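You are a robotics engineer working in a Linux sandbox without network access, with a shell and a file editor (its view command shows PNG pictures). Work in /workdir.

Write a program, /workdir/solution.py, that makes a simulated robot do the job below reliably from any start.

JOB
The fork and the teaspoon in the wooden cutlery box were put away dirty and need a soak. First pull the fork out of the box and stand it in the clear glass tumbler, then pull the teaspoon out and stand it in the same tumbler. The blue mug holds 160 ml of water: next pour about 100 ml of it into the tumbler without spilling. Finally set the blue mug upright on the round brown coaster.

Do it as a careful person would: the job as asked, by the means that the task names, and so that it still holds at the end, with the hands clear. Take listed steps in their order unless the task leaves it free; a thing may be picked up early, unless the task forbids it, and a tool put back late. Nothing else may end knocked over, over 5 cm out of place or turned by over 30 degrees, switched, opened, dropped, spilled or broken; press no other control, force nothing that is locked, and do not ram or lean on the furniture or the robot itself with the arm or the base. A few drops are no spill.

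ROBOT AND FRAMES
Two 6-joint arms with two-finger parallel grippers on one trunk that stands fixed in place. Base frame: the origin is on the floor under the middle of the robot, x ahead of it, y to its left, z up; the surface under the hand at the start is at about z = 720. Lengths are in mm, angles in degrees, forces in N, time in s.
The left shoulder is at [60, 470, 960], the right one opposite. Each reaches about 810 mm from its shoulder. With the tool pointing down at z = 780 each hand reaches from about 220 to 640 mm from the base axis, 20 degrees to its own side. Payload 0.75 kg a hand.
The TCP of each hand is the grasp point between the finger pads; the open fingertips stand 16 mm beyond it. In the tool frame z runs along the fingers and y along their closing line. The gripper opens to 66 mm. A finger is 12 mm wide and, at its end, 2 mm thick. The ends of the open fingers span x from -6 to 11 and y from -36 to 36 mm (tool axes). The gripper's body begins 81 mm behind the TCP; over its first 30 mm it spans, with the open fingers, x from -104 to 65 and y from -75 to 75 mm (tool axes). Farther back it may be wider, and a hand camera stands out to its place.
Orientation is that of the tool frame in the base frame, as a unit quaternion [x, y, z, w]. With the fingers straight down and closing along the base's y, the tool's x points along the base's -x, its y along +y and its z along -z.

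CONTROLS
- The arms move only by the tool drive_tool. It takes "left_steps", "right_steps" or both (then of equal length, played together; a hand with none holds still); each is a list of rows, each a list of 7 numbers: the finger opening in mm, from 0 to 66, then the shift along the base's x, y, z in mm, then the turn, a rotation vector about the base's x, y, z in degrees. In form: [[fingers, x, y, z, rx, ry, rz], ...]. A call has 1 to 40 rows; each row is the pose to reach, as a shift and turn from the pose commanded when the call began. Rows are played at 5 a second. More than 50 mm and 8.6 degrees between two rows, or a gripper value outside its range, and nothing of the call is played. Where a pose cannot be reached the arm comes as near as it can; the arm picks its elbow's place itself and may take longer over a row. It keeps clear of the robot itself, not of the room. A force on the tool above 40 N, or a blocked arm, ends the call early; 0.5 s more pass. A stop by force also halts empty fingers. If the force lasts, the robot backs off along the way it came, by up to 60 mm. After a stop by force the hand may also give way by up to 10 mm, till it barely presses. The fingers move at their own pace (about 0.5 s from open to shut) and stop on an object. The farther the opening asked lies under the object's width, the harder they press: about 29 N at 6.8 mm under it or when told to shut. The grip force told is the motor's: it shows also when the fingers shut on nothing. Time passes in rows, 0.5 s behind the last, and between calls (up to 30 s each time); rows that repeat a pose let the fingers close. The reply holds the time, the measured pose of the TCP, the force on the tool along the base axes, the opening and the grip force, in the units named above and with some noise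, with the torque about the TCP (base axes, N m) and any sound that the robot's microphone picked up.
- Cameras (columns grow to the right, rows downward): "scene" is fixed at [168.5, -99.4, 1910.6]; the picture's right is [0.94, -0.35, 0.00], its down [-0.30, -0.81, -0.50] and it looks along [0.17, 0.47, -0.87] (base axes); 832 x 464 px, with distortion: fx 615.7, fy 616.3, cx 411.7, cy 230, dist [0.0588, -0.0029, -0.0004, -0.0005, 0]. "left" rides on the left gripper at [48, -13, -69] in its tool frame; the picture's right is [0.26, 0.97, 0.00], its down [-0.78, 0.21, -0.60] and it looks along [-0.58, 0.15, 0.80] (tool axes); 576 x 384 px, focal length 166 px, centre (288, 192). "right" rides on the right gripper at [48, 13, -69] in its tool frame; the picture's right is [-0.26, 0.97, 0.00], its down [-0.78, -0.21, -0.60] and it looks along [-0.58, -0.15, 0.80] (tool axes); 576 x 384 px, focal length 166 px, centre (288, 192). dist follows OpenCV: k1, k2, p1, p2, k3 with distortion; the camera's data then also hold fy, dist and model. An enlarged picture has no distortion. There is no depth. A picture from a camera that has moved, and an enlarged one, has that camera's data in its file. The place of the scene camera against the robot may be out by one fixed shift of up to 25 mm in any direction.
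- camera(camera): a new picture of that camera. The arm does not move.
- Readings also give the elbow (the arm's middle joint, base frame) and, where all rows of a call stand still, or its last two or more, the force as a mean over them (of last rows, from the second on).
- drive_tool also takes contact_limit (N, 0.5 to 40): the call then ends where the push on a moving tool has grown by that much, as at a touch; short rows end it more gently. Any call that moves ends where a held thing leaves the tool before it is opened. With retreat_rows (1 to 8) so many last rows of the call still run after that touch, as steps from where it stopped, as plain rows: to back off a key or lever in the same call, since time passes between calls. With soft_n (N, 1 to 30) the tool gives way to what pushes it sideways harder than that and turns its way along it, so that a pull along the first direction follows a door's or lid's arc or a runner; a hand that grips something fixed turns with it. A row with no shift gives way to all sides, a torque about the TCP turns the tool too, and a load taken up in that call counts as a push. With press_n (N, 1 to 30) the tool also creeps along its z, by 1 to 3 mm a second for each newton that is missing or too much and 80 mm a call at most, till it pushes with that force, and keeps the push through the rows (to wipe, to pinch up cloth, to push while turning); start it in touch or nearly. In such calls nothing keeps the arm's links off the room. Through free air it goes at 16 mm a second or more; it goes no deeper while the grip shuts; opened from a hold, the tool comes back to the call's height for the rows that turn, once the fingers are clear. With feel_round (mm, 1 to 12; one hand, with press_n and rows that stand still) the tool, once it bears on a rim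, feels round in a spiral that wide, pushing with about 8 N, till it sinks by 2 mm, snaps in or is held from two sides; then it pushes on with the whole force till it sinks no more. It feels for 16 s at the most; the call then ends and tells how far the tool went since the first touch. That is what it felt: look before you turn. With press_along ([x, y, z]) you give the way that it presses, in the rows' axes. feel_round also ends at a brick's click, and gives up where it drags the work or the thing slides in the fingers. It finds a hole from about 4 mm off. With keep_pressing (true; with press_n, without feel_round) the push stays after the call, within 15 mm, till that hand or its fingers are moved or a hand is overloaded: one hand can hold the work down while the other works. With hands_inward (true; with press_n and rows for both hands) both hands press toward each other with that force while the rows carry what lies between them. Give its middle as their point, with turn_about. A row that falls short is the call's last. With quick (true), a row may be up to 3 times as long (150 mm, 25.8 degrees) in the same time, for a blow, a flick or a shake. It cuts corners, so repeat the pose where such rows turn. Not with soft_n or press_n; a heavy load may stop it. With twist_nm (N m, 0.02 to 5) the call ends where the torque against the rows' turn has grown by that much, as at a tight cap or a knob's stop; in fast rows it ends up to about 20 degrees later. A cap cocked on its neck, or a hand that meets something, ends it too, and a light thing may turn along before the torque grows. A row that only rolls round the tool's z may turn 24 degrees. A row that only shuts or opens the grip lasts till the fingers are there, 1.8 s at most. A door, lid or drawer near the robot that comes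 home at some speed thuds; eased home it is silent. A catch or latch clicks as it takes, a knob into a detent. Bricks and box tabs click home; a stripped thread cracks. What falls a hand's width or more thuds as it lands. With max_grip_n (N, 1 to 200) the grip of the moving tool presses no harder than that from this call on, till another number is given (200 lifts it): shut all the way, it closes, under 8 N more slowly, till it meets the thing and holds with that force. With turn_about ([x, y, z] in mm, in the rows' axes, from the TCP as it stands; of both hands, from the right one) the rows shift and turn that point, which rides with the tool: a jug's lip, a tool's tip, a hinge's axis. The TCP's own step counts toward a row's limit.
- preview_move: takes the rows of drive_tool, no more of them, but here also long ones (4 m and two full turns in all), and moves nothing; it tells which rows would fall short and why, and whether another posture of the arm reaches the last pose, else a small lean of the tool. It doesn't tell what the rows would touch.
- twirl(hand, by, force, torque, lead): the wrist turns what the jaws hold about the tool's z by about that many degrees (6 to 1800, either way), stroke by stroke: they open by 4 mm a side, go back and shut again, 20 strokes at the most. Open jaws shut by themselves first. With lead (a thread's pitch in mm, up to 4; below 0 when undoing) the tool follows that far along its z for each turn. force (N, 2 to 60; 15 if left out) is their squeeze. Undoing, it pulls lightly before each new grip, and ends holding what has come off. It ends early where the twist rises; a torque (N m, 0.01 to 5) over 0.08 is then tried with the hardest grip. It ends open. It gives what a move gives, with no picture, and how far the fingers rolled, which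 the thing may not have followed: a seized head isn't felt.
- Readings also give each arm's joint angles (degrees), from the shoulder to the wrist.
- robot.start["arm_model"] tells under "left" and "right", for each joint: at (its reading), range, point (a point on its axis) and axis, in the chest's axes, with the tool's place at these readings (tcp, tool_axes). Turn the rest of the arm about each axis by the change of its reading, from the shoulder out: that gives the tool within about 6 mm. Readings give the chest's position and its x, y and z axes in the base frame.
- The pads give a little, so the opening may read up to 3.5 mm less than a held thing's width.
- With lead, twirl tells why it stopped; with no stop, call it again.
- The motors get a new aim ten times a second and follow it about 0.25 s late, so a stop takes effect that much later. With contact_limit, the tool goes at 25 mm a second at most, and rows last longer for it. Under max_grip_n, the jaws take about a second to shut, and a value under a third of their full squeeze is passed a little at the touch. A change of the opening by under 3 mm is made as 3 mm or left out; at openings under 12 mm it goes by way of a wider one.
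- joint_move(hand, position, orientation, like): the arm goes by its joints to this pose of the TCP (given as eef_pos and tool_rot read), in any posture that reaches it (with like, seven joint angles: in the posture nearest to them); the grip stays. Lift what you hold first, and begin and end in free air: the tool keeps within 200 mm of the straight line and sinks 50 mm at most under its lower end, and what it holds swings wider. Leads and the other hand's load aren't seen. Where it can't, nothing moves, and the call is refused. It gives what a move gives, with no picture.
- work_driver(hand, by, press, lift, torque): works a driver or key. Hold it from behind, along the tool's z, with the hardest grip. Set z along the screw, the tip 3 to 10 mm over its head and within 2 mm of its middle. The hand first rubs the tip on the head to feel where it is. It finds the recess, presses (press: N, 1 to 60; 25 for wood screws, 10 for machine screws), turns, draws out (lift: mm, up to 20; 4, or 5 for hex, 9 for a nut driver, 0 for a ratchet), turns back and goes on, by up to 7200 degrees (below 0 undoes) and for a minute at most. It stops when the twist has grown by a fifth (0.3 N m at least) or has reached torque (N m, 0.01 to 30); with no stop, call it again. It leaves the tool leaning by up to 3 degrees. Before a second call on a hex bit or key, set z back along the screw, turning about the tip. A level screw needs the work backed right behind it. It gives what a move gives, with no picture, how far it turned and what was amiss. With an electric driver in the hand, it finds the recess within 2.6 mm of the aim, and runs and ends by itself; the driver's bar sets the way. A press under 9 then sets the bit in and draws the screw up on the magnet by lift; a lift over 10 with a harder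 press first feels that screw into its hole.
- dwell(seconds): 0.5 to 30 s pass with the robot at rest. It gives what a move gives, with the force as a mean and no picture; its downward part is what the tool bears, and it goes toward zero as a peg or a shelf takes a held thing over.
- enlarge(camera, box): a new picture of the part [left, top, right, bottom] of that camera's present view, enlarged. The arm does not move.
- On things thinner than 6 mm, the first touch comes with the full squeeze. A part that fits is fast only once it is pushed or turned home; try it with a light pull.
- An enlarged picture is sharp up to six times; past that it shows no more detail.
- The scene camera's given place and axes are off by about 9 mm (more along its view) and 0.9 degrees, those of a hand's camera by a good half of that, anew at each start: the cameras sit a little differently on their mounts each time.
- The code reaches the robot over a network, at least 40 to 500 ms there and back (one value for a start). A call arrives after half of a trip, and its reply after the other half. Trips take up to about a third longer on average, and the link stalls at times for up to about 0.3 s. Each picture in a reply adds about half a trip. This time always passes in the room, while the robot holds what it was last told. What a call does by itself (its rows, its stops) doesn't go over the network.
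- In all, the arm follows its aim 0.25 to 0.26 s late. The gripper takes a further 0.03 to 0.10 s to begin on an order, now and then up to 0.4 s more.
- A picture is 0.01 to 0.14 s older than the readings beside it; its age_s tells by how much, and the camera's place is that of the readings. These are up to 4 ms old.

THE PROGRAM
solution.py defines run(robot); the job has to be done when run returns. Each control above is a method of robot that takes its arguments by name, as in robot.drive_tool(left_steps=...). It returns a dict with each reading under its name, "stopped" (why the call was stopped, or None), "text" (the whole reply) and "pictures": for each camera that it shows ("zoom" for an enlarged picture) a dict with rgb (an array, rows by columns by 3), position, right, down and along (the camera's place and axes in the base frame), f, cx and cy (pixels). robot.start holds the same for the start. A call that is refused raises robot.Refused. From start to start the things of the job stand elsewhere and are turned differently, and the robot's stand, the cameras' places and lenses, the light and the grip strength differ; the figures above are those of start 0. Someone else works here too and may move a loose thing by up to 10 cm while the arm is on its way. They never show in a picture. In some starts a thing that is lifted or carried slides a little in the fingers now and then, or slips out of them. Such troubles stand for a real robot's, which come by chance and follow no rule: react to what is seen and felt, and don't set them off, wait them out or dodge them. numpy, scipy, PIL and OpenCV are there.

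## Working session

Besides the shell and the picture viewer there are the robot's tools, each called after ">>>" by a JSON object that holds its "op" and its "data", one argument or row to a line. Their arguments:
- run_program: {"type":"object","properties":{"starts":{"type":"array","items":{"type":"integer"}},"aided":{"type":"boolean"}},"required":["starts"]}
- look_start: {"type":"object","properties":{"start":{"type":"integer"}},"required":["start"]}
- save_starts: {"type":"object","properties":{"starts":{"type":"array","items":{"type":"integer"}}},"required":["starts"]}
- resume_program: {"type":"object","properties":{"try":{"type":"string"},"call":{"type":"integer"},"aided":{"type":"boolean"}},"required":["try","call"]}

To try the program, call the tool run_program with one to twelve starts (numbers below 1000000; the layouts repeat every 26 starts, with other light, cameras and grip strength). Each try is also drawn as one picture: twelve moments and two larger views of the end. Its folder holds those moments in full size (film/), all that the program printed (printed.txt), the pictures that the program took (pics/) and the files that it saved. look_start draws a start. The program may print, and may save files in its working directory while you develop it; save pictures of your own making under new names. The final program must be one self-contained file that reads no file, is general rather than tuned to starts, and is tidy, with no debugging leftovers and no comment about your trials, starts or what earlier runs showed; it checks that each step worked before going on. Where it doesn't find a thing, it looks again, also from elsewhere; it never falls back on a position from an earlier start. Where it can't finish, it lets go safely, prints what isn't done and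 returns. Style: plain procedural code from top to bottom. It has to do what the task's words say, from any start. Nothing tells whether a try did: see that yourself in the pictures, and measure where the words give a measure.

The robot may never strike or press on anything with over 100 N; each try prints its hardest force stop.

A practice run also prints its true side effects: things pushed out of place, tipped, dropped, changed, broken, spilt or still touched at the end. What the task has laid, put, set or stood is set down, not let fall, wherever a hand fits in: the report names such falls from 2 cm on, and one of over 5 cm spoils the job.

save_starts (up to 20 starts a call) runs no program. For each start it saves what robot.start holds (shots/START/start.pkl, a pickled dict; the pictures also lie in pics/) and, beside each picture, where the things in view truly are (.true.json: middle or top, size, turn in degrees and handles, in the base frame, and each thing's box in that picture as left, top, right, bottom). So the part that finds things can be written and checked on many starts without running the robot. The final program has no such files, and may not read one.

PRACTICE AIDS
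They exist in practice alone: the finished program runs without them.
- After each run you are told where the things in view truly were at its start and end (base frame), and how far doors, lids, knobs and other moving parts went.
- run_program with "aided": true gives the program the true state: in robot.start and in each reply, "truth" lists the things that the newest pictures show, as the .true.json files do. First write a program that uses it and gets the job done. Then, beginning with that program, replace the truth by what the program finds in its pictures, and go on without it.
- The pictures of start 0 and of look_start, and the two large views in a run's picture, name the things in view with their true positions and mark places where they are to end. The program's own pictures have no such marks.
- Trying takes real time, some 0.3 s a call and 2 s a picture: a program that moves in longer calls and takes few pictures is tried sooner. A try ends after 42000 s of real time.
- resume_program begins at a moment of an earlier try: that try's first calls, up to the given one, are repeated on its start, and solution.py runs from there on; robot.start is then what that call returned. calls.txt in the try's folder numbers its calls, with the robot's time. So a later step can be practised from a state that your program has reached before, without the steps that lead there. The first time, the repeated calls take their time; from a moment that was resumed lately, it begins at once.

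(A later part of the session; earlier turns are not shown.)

```bash
cd /workdir; cat tools/build.py; cat v/exp30.py
```

```text
"build.py [extra.py|final] -> prog.py (all src parts) and a dev or final solution.py"
import glob,sys,ast,re
src=''.join(open(f).read() for f in sorted(glob.glob('/workdir/src/[a-z]_*.py')))
open('/workdir/tools/prog.py','w').write(src)
def is_note(n):
    if isinstance(n,ast.FunctionDef): return n.name=='note'
    if isinstance(n,ast.For): return all(is_note(b) for b in n.body)
    if not isinstance(n,ast.Expr): return False
    v=n.value.body if isinstance(n.value,ast.IfExp) else n.value
    return isinstance(v,ast.Call) and getattr(v.func,'id','')=='note'
def final():
    drop={i for n in ast.walk(ast.parse(src)) if is_note(n) for i in range(n.lineno,n.end_lineno+1)}
    return re.sub(r'\n{4,}','\n\n\n',''.join(l for i,l in enumerate(src.splitlines(True),1) if i not in drop))
open('/workdir/tools/final.py','w').write(final())
if len(sys.argv)>1 and sys.argv[1]=='final': open('/workdir/solution.py','w').write(final())
elif len(sys.argv)>1:
    open('/workdir/solution.py','w').write(src+'\n\nimport sys,pickle; sys.path.insert(0,"/workdir/tools")\nfrom rec import *\nfrom lay import things\n'+open(sys.argv[1]).read())
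N=[0]
def keep(pic,tag,**kw):
    N[0]+=1; d={k:v for k,v in pic.items() if isinstance(k,str) and k not in('tones','edges')}
    pickle.dump(dict(d,rig={k:v for k,v in rig.items() if k not in('robot','readings')},world=dict(world),**kw),open('%02d_%s.pkl'%(N[0],tag.replace(' ','_')),'wb')); return pic
LOG=open('log.txt','w')
def say(*a): print(*a,file=LOG,flush=True)
def note(kind,*a):
    head='%3d c%d t%d %s'%(N[0]+1,rig['robot'].n,rig['readings']['time_s'],kind)
    if kind in('measure','piece','held'):
        name,T,sc,pic,guess=a; keep(pic,kind+'_'+name,T=T,guess=guess,name=name,kind=kind,score=sc); d=undo(guess)@T
        say(head,name,'%.2f'%sc,place(T),'moved',place(d),turn_vector(axes(d)),rig['errors'][1:7] if name=='box' else '')
    elif kind=='hand':
        say(head,np.round(a[0],2).tolist()); [keep(p,'survey') for p in a[1]]
    elif kind=='pic': keep(a[1],a[0]); say(head,a[0])
    elif kind=='likely': say(head,a[0],place(a[1]),'%.2f'%a[2])
    elif kind=='snap':
        tag,T,name=a
        if SNAP: keep(wide_view(),tag,T=T,name=name,kind='snap'); keep(rig['robot'].enlarge(camera='scene',box=scene_box(place(T)+(0 if name in PROFILES else 90)*Z))['pictures']['zoom'],'scene')
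        say(head,tag,place(tool()),'w',reading('grip_width'))
    else: say(head,*a)
SNAP=False
def scene_box(p,half=70):
    pic=rig['robot'].start['pictures']['scene']; u,v=pixels(pic,placed(undo(camera_pose(pic)),p))
    u=np.clip(u,half*1.5,832-half*1.5); v=np.clip(v,half,464-half)
    return [int(u-half*1.5),int(v-half),int(u+half*1.5),int(v+half)]
_follow=follow
def follow(path,*a,**k):
    st=_follow(path,*a,**k)
    if st: say('     c%d follow'%rig['robot'].n,st and 'STOP' or '','err',path[-1]-joints(),'lever',levers(joints()).round(),'F',np.array(reading('force')).round(),'q',joints().round(),'w',reading('grip_width'),reading('finger_force'))
    return st
_run=run
def run(robot):
    import time; t=time.process_time()
    r=Rec(robot); r.say=say; r.held=lambda:rig.get('held')
    try: _run(r)
    except Exception as e:
        import traceback; say(traceback.format_exc()); print('FAILED',repr(e))
    finally: say('cpu %.0f'%(time.process_time()-t))
DONE=set()
def mislead(name):
    key=(name,rig['held'],len([p for p in inside if inside[p]=='tumbler']))
    if key in DONE or (name=='tumbler' and rig['held']=='mug'): return
    DONE.add(key); g=np.random.default_rng(int(abs(world['wall'][1,3])*100)+len(DONE))
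    for _ in range(300):
        by=spin(Z,g.uniform(0,360))@X*g.uniform(55,100); T=shifted(world[name],by)
        if name=='box': T=T@spin_poses(g.uniform(-15,15))
        if gap(carried(T,np.array([(0,0,3,62. if name in('box','mug') else 50.)])),[name,'table','stand',*PROFILES])>0 and place(undo(world['wall'])@T)[0]>-375 and reach_to(T,rig['hand'])<max(560,reach_to(world[name],rig['hand'])):
            world.update({p:T@undo(world[name])@world[p] for p in inside if inside[p]==name}); world[name]=T
            say('MISLED',name,by); return
def approach(name, planner):
    for again in range(3):
        was = world[name]
        locate(name, near=planner()[0][0])
        moved = apart(world[name], was) > 14
        if moved and name == "tumbler" and "tumbler" in inside.values():
            sight_in_tumbler([piece for piece in inside if inside[piece] == "tumbler"])
        mislead(name)
        (path, choice), planned = planner(), place(world[name])
        travel(path[0])
        if still_there(name) or (again and not moved):
            return shifted(path, place(world[name]) - planned), choice
    raise Trouble("the %s does not stay in its place" % name)
```

```bash
cd /workdir && cp tools/final_052.py solution.py && cat src/c_plan.py
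```

```text
# ---------------------------------------------------------------- shapes of the things

# Cutlery as it leans toward +y, from its foot to its top: y, z and half width, measured from where it is gripped.
PROFILES = {
    "fork": np.array([(-114.8, -137, 5), (-92.8, -105, 5.3), (-75.8, -86, 4.8), (-59.8, -67, 3.8), (-48.8, -51, 2.8),
                      (-42.8, -45, 4.3), (-33.8, -38, 8.8), (-23.8, -33, 12), (-15.8, -29, 12.3), (-8.8, -23, 11.2),
                      (-3.8, -15, 10.3), (-0.2, -1, 10), (2.6, 17, 10)]),
    "teaspoon": np.array([(-76, -108, 3), (-68, -101, 12), (-59, -89, 14), (-52, -73, 9), (-47, -59, 2.2),
                          (-30, -39, 2.5), (-18, -23, 3.8), (-9, -12, 4.2), (-1, -1.5, 4.6), (5, 10, 4.8)]),
}
# Slope of each piece where it is gripped, and how much less it is where fingers that lie along it end.
SLOPES = {"fork": (78.0, 6.0), "teaspoon": (57.0, 0.0)}
IN_BOX = {"fork": (-24, 80.4, 143), "teaspoon": (24, 47, 111)}
# The fingers meet at their tips first, so a piece that lies across them is pinched this much nearer to the tips.
NEARER_TIPS = {"fork": 3.0, "teaspoon": 7.0}
GRIP_ROLL = {"fork": 10.0, "teaspoon": 30.0}
STAND_ROLLS = {"fork": [0, 30, 150, 180, -150, -30], "teaspoon": [0, 35, 70, 135, 180, -135, -70, -35]}
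CUTLERY_OPENING = 42
HEADINGS = np.arange(0, 360, 10.0)

MUG_HEIGHT, MUG_BORE, MUG_FLOOR = 95.0, 34.6, 6.5
TUMBLER_HEIGHT, TUMBLER_FLOOR, COASTER_HEIGHT = 92.0, 11.0, 6.0
# The mug's tilts where it arrives high over the tumbler and where it waits to pour, and its lip's place past the axis.
HIGH_TILT, READY_TILT, LIP_AHEAD = 30.0, 44.0, -4.0
# From place to place on the table the mug is carried this low.
CARRY_HEIGHT = 28.0

# Radius and height of each thing's top.
TOPS = {"box": (52, 95), "tumbler": (38.5, 91), "mug": (37.5, 94), "coaster": (50, 4),
        "kettle": (57, 217), "jar": (33, 164), "bare spot": (90, 4)}
# Room taken by each thing: middle x and y, half length and width, rounding radius, bottom, top.
BULK = {
    "box": [(0, 0, 50, 42, 0, 0, 95)],
    "wall": [(165, 0, 100, 1500, 0, 0, 900)],
    "tumbler": [(0, 0, 0, 0, 40, 0, 92)],
    "mug": [(0, 0, 0, 0, 39, 0, 95), (58, 0, 12, 0, 7, 10, 88)],
    "coaster": [(0, 0, 0, 0, 50, 0, 6)],
    "kettle": [(0, 0, 0, 0, 92, 0, 130), (0, 0, 0, 0, 80, 0, 222), (0, 0, 0, 0, 30, 0, 242)],
    "jar": [(0, 0, 0, 0, 42, 0, 168)],
    "arms": [(60, 470, 0, 0, 105, 0, 300), (60, -470, 0, 0, 105, 0, 300)],
    "uncharted": [(0, 0, 2000, 2000, 0, 0, 225)],
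    "far end": [(0, 1105, 2000, 1000, 0, 0, 225)],
    "table": [(0, 0, 2000, 2000, 0, -100, 0)],
    "stand": [(-125, 0, 300, 600, 10, 0, 121)],
}

# The poses of the things, what each piece of cutlery is in or on, the poses through which each thing was last
# lifted, and the millilitres of water.
world, inside, lifted, water = {}, {}, {}, {}


def spine(name, count=14):
    """Points along a piece of cutlery, with its half width."""
    profile = PROFILES[name]
    along = np.r_[0, np.cumsum(size(np.diff(profile[:, :2], axis=0)))]
    y, z, half = (np.interp(np.linspace(0, along[-1], count), along, column) for column in profile.T)
    return np.c_[np.zeros(count), y, z, half]


def balls_of(name):
    """Balls (x, y, z, radius) that fill a thing which is carried."""
    if name in PROFILES:
        return spine(name)
    wall = [np.c_[ring(28, z, count=10)[:, 0], np.full(9, 12.0)] for z in (11, 84)]
    return np.vstack(wall + [(0, 0, 39, 40), (0, 0, 58, 40), (58, 0, 24, 11), (67, 0, 50, 12), (58, 0, 76, 11)])


def finger_balls(opening):
    return np.array([(x, side * (opening / 2 + y), z, r) for side in (1, -1) for x, y, z, r in
                     ((4, 2, 11, 6), (4, 5, 0, 8), (4, 9, -14, 12), (4, 16, -30, 17), (4, 23, -52, 25))], float)


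def hand_balls(opening):
    rail = [(0, y, -96, 24) for y in (-54, -18, 18, 54)]
    rest_of_it = [(50, -13 * SIDE[rig["hand"]], -85, 24), (-68, 0, -115, 40), (0, 0, -135, 42), (0, 0, -190, 45)]
    return np.vstack([finger_balls(opening), rail, rest_of_it])


def carried(T, balls):
    """Balls moved by poses; the poses' and the balls' leading axes broadcast."""
    middles = balls[..., :3] @ back(axes(T)) + place(T)[..., None, :]
    return np.concatenate([middles, np.broadcast_to(balls[..., 3:], middles.shape[:-1] + (1,))], -1)


def gap(balls, ignoring=()):
    """The least distance from each set of balls to the known things; -1000 where one that can't yield is touched.

    The distance to the robot's stand counts threefold, since the arm adds a margin of its own there.
    """
    balls = balls.astype(np.float32)
    firm, loose = np.full((2,) + balls.shape[:-1], 100, np.float32)
    for name, T in world.items():
        if name in ignoring:
            continue
        if name in PROFILES:
            for ball in carried(T, spine(name)).astype(np.float32):
                loose = np.minimum(loose, size(balls[..., :3] - ball[:3]) - ball[3])
            continue
        x, y, z = np.moveaxis(placed(undo(T).astype(np.float32), balls[..., :3]), -1, 0)
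        for mx, my, half_x, half_y, radius, bottom, top in BULK[name]:
            beside = np.hypot(np.maximum(np.abs(x - mx) - half_x, 0), np.maximum(np.abs(y - my) - half_y, 0)) - radius
            over = np.maximum(z - top, bottom - z)
            away = np.where((beside > 0) & (over > 0), np.hypot(beside, over), np.maximum(beside, over))
            firm = np.minimum(firm, (away - balls[..., 3]) * (3 if name == "stand" else 1))
    return np.where(firm > 0, np.minimum(firm, loose - balls[..., 3]), -1000).min(-1)


def arm_balls(T, opening):
    elbow = forward(inverse(T))[1][..., None, :]
    wrist = (place(T) - axes(T)[..., 2] * HAND)[..., None, :]
    forearm = wrist + (elbow - wrist) * np.array([[0.17], [0.34], [0.51]])
    forearm = np.concatenate([forearm, np.full(forearm.shape[:-1] + (1,), 38.0)], -1)
    return np.concatenate([carried(T, hand_balls(opening)), forearm], -2)


def rate(paths, opening, load=None, arm_ignores=(), load_ignores=(), enough=35.0, laden=False):
    """How good each path of tool poses is: its clearance plus a bonus for staying off the joints' ends.

    Below zero, a path is out of reach or touches something. load holds the carried balls in the tool frame.
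    """
    q = joints_for(paths)
    room = np.minimum(q - LOWEST - laden * LADEN, HIGHEST - q).min((-1, -2))
    ok = (room > 0) & (np.abs(np.diff(q, axis=-2)).max((-1, -2), initial=0) < 45)
    clear = np.full(ok.shape, -1000.0)
    clear[ok] = gap(arm_balls(paths[ok], opening), arm_ignores).min(-1)
    if load is not None:
        loads = np.broadcast_to(load, ok.shape + load.shape[-2:])[ok][:, None]
        clear[ok] = np.minimum(clear[ok], gap(carried(paths[ok], loads), load_ignores).min(-1))
    merit = np.minimum(clear, enough) + np.minimum(room, 15) * np.minimum(clear / 10, 1)
    return np.where(clear > 0, merit, np.maximum(3 * clear, -1000))


def unhidden(points, balls):
    """Which points, given in the tool frame, lie in the hand camera's picture and behind none of the balls."""
    lens = eye(rig, rig["errors"], True)
    rays, middles = points - place(lens), balls[:, :3] - place(lens)
    x, y, z = np.moveaxis(rays @ axes(lens), -1, 0)
    along = unit(rays) @ middles.T
    nearest = np.clip(along, 0, size(rays)[..., None])
    missed = (middles**2).sum(1) - 2 * nearest * along + nearest**2 > balls[:, 3]**2
    return (np.abs(x) < 1.6 * z) & (np.abs(y) < 1.1 * z) & missed.all(-1)


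def in_sight(name, T, balls):
    """The share of a thing's upper edge that the hand's camera sees past the balls from each tool pose."""
    return unhidden(placed(undo(T) @ world[name], ring(*TOPS[name])[:, 0]), balls).mean(-1)


def unblocked(points, eyes, ignoring):
    """Which points have no known thing between them and the eyes, but for cutlery and those to be ignored."""
    sight = points[..., None, :] + (eyes - points)[..., None, :] * np.linspace(0.05, 0.8, 10)[:, None]
    return gap(np.concatenate([sight, 0 * sight[..., :1]], -1), [*ignoring, "uncharted", *PROFILES]) > 0


def load_balls():
    return carried(undo(rig["hold"]), balls_of(rig["held"])) if rig["held"] else None


def blinds():
    """The balls that hide a part of the hand camera's view."""
    return np.vstack([finger_balls(rig["opening"])] + ([load_balls()] if rig["held"] == "mug" else []))


def grid(*ranges):
    return [values.ravel() for values in np.meshgrid(*ranges, indexing="ij")]


def tilt_of(T):
    return np.degrees(np.arccos(np.clip(T[..., 2, 2], -1, 1)))


def levelled(T, most):
    """The same poses with their z turned up to within so many degrees of upright."""
    lean = np.cross(axes(T)[..., 2], Z)
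    angle = np.maximum(tilt_of(T) - most, 0)
    return pose(place(T), turn(lean * (angle / (size(lean) + 1e-12))[..., None]) @ axes(T))


# ---------------------------------------------------------------- plans

def grasps_in_box(name):
    """Grasps by the faces of a piece that stands in the box, the ways out with it, and their merits."""
    piece = world[name]
    steep, roll, flip, slant = grid(np.arange(0, 81, 8), np.linspace(-1, 1, 7) * GRIP_ROLL[name], [0, 180], [1, -1])
    along = np.sin(np.radians(steep))**2
    frame = spin(X, SLOPES[name][0] - SLOPES[name][1] * along - 90)
    pinch = pose(np.outer(NEARER_TIPS[name] * (along - 1), Z) - [4, 0, 3])
    flat = pose([0, 0, 0], frame @ spin(Y, 180 - slant * (90 - steep)) @ spin(Z, flip)) @ pinch
    grasps = piece @ pose([0, 0, 0], turn(frame[..., 2] * roll[:, None])) @ flat
    foot = pose(placed(piece, spine(name)[0, :3]))
    free = pose(place(foot) + axes(piece) @ [0, 14, 118], spin(axes(world["box"])[:, 1], -18))
    return flat, between(foot, free, 6) @ undo(foot) @ grasps[:, None], -14 * (roll / GRIP_ROLL[name])**2


def grasps_on_table(name):
    """Grasps by the edges of a piece that lies on the table, near its top, the ways up with it, and their merits."""
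    line = placed(world[name], spine(name)[:, :3])
    slant, flip, point = grid(np.arange(-20, 31, 10), [0, 180], [9, 10, 11, 12])
    tips = pose(line[point] * [1, 1, 0] + TABLE * Z, facing(bearing(line[0] - line[-1]), slant, flip))
    grasps = tips @ pose([-4, 0, -17])
    worth = -0.8 * np.abs(slant) - 8 * np.abs(point - 11)
    return undo(world[name]) @ grasps, between(grasps, shifted(grasps, 130 * Z), 6), worth


def cutlery_grasps(name):
    """Ways to take a piece from where it is: merits, the tool in the piece's frame, and paths in and out.

    Holds in which the hand's camera sees the piece count for more.
    """
    holds, ways_out, worth = grasps_in_box(name) if inside[name] == "box" else grasps_on_table(name)
    paths = np.concatenate([between(ways_out[:, 0] @ pose([0, 0, -60]), ways_out[:, 0], 4), ways_out[:, 1:]], 1)
    seen = unhidden(placed(undo(holds), spine(name)[:, :3]), finger_balls(3)).mean(-1)
    merit = rate(paths, CUTLERY_OPENING, arm_ignores=[name, "table", "coaster"], enough=12)
    return merit * (1 + 4 * np.minimum(seen, 0.4)) + 20 * seen + worth, holds, paths


def lying(name, spot, reach):
    """Poses of a piece that lies on the table, either side up, with its middle within reach of a spot."""
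    points = spine(name, 60)[:, :3]
    chord = points[-1] - points[0]
    R = spin(Y, [[0], [180]]) @ spin(X, np.arange(-12, 13) - np.degrees(np.arctan2(chord[2], chord[1])))
    lowest = rotated(R[:, :, None], points - points.mean(0))[..., 2].min(-1)
    flat = pose(np.outer(1 - lowest.max(1), Z), R[[0, 1], lowest.argmax(1)]) @ pose(-points.mean(0))
    heading, across, along = grid(np.arange(0, 360, 4), np.arange(-reach, reach, 4), np.arange(-reach, reach, 7))
    poses = pose([*spot[:2], TABLE], spin(Z, heading)) @ pose(np.c_[across, along, 0 * along]) @ flat[along % 2]
    return poses[np.hypot(across, along) < reach]


def leaning(name, toward, roll, lean, foot):
    """Poses of a piece that leans in the tumbler toward a bearing, its foot given along and across that bearing."""
    points = spine(name, 60)[:, :3]
    chord = points[np.argmax(size(points - points[0]) > 95)] - points[0]
    R = spin(Z, toward - 90) @ spin(X, -lean) @ spin(Z, roll) @ spin(X, np.degrees(np.arctan2(chord[1], chord[2])))
    return pose(place(world["tumbler"]) + rotated(spin(Z, toward), foot) - rotated(R, points[0]), R)


def stands(name):
    """Ways for a piece to go into the tumbler, as its poses from above the rim down to the floor, and their merits.

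    A good way leaves the piece clear of the moves that are still to come, even if it slides some way round the rim.
    """
    toward, roll = grid(np.arange(0, 360, 15), STAND_ROLLS[name])
    ways = between(leaning(name, toward, roll, 29, [3, 0, TUMBLER_HEIGHT + 32]),
                   leaning(name, toward, roll, 29, [-16, 0, TUMBLER_FLOOR + 3]), 5)
    settled = carried(leaning(name, toward, roll, 40, [-29, 0, TUMBLER_FLOOR + 2]), spine(name)[7::2])

    def spare(balls):
        balls = balls.reshape(-1, 4)
        room = (size(settled[:, :, None, :3] - balls[:, :3]) - balls[:, 3] - settled[:, :, None, 3]).min((1, 2))
        room = np.minimum(room, 30) + np.minimum(room, 12)
        astray = [np.roll(room, steps * len(STAND_ROLLS[name])) for steps in range(-2, 3)]
        return np.average(astray, 0, [1, 2, 2, 2, 1])

    merit, plans = -7 * np.abs(np.sin(np.radians(roll))), mug_plans()
    if plans:
        merit += np.max([1.5 * spare(swept) + 0.5 * (worth - plans[0][0]) for worth, _, swept in plans], 0)
    if name == "fork" and inside.get("teaspoon") == "box":
        worth, _, paths = cutlery_grasps("teaspoon")
        merit += spare(arm_balls(paths[worth.argmax()], CUTLERY_OPENING))
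    return ways, merit + 1.5 * np.minimum(gap(carried(ways, spine(name)), [name, "tumbler", "table"]).min(-1), 8)


def stand_merits(name, holds):
    """Merits of each hold with each way into the tumbler, which should be in sight at its end, and the tool's paths."""
    ways, worth = stands(name)
    paths = ways[None] @ holds[:, None, None]
    away = paths[:, :, -1:] @ pose([0, 0, -60])
    worth = worth + 100 * np.minimum(in_sight("tumbler", paths[:, :, -1], finger_balls(3)), 0.35)
    return worth + 1.5 * rate(np.concatenate([paths, away], 2), 36, arm_ignores=[name], enough=20), paths


def plan_piece(name):
    """The path into and out of the grasp that best suits taking a piece and standing it, and its hold."""
    merit, holds, paths = cutlery_grasps(name)
    top = np.argsort(-merit)[:20]
    total = merit[top] + stand_merits(name, holds[top])[0].max(1)
    best = top[total.argmax()]
    if total.max() < -300:
        raise Trouble("the %s cannot be reached" % name)
    return paths[best], holds[best]


def best_of(merits, paths, job):
    if merits.max() < -300:
        raise Trouble("there is no room to " + job)
    note("plan", job, merits.max().round())
    return paths[0, merits.argmax()], merits.argmax()


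def plan_stand():
    return best_of(*stand_merits(rig["held"], rig["hold"][None]), "stand the " + rig["held"])


def mug_holds():
    """Ways to pinch the mug's rim with its inside in the camera's view: the tool in the mug's frame, and a merit.

    Slanting fingers reach farther but span more of the rim, so they go less deep and hold less well.
    """
    around, slant, side = grid(np.r_[-140:-39:10, 40:141:10], [0, 10, 20, 28, 36], [1, -1])
    depth = np.interp(slant, [0, 10, 20, 36], [33, 28, 18, 11])
    pinch = pose(np.c_[35.3 - slant / 20, 0 * slant, MUG_HEIGHT - depth], facing(-90 * side))
    holds = spin_poses(around) @ pinch @ pose(np.outer(0.13 * slant - 3, X), spin(Y, slant))
    handle_lever = np.abs(np.sin(np.radians(around)))
    return holds, 16 * (side == SIDE[rig["hand"]]) - 0.6 * slant * handle_lever - 0.09 * slant**2


def pour_poses(hold, heading, tilt):
    """The mug's poses with its lip, opposite the fingers, over the tumbler and pointing along the heading."""
    lip = bearing(-place(hold @ pose([4, 0, 0])))
    heading, tilt, lip = np.broadcast_arrays(heading, tilt, lip)
    R = spin(Z, heading) @ spin(Y, tilt) @ spin(Z, -lip)
    steep = np.radians(np.maximum(tilt, READY_TILT))
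    over_rim = np.maximum((11 + (LIP_AHEAD + 40) * np.cos(steep)) / np.sin(steep), 33)
    height = TUMBLER_HEIGHT + over_rim + 5 * np.maximum(READY_TILT - tilt, 0)
    spot = place(world["tumbler"]) + rotated(spin(Z, heading), LIP_AHEAD * X) + height[..., None] * Z
    return pose(spot - rotated(R, rotated(spin(Z, lip), [37, 0, MUG_HEIGHT])), R)


def pour_merits(holds):
    tilts = np.array([HIGH_TILT, READY_TILT, 56, 68, 78])
    paths = pour_poses(holds[:, None, None], HEADINGS[:, None], tilts) @ holds[:, None, None]
    load = carried(undo(holds), balls_of("mug"))[:, None]
    return rate(paths, 4, load, ["mug"], ["mug", "tumbler"], laden=True), paths


def on_coaster():
    return place(world["coaster"]) + COASTER_HEIGHT * Z


def reach_to(T, hand):
    return apart(T, pose(shoulder(hand)))


def nearer_hand(name):
    return min(SIDE, key=lambda hand: reach_to(world[name], hand))


def free_spot(hands):
    """A place on the table with room around it, where these hands can lift the mug."""
    across = [place(undo(world["wall"]) @ world[name])[1] for name in TOPS if name in world]
    x, y = grid(np.arange(-365, -100, 10.0), np.arange(min(across), max(across), 10.0))
    spots = world["wall"] @ pose(np.c_[x, y, 0 * x])
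    merit = np.minimum(gap(carried(spots, np.array([(0, 0, 0, 40.0)])), ["mug", "table"]), 80)
    for hand in hands:
        merit -= 0.6 * np.maximum(np.abs(reach_to(spots, hand) - 410) - 110, 0)
    return place(spots)[np.argmax(merit - 0.02 * apart(spots, world["tumbler"]))]


def setting_merits(holds, spot, laden=1.0):
    mugs = pose(spot, spin(Z, HEADINGS))
    paths = between(shifted(mugs, CARRY_HEIGHT * Z), mugs, 3) @ holds[:, None, None]
    paths = np.concatenate([paths, paths[:, :, -1:] @ pose([0, 0, -65])], 2)
    load = carried(undo(holds), balls_of("mug"))[:, None]
    return np.minimum(rate(paths[:, :, :3], 4, load, ["mug"], ["mug", "coaster", "table"], laden=laden),
                      rate(paths[:, :, 2:], 30, arm_ignores=["mug"])) * (0.88 + 0.12 * mugs[:, 0, 0]), paths


def taking_paths(holds):
    grasps = world["mug"] @ holds
    raised = shifted(grasps, CARRY_HEIGHT * Z)
    return np.concatenate([between(grasps @ pose([0, 0, -68]), grasps, 3), raised[..., None, :, :]], -3)


def mug_plans():
    """For each heading of the pour, best first: the merit, the best hold on the mug, and the balls that it sweeps."""
    holds, worth = mug_holds()
    taking = rate(taking_paths(holds), 44, arm_ignores=["mug"], laden=True)
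    top = np.argsort(-worth - 2 * taking)[:56]
    holds, worth, taking = holds[top], worth[top], taking[top]
    (pouring, pours), (setting, sets) = pour_merits(holds), setting_merits(holds, on_coaster(), 0.6)
    parts = np.broadcast_arrays(taking[:, None], pouring, np.maximum(setting.max(1), 18)[:, None])
    merit = np.sum(parts, 0) + np.min(parts, 0) + worth[:, None]
    plans = []
    for way, best in enumerate(merit.argmax(0)):
        if merit[best, way] > -300:
            down = sets[best, setting[best].argmax(), :4 * (setting[best].max() > 0)]
            swept = np.concatenate([taking_paths(holds[best]), pours[best, way], down])
            balls = np.concatenate([arm_balls(swept, 30), carried(swept @ undo(holds[best]), balls_of("mug"))], 1)
            plans.append((merit[best, way], holds[best], balls))
    return sorted(plans, key=lambda plan: -plan[0])


def plan_mug():
    plans = mug_plans()
    if not plans:
        raise Trouble("there is no way to take the mug and pour")
    return taking_paths(plans[0][1]), plans[0][1]


def plan_carry(spot):
    """A way to take the mug to a spot, pinching it on a side that doesn't face the uncharted things beyond it."""
    holds, worth = mug_holds()
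    beyond = (place(world["mug"] @ holds) - place(world["mug"])) @ unit(place(world["mug"]) - spot)
    merit = rate(taking_paths(holds), 44, arm_ignores=["mug"], laden=True) + setting_merits(holds, spot)[0].max(1)
    return best_of(merit + worth - 2 * np.maximum(beyond - 8, 0), taking_paths(holds)[None], "carry the mug")


def plan_pour():
    return best_of(*pour_merits(rig["hold"][None]), "pour")


def plan_setting(spot):
    merits, paths = setting_merits(rig["hold"][None], spot, 0.4)
    return best_of(merits - 0.05 * size(joints_for(paths[:, :, 0]) - joints()), paths, "set the mug down")
```

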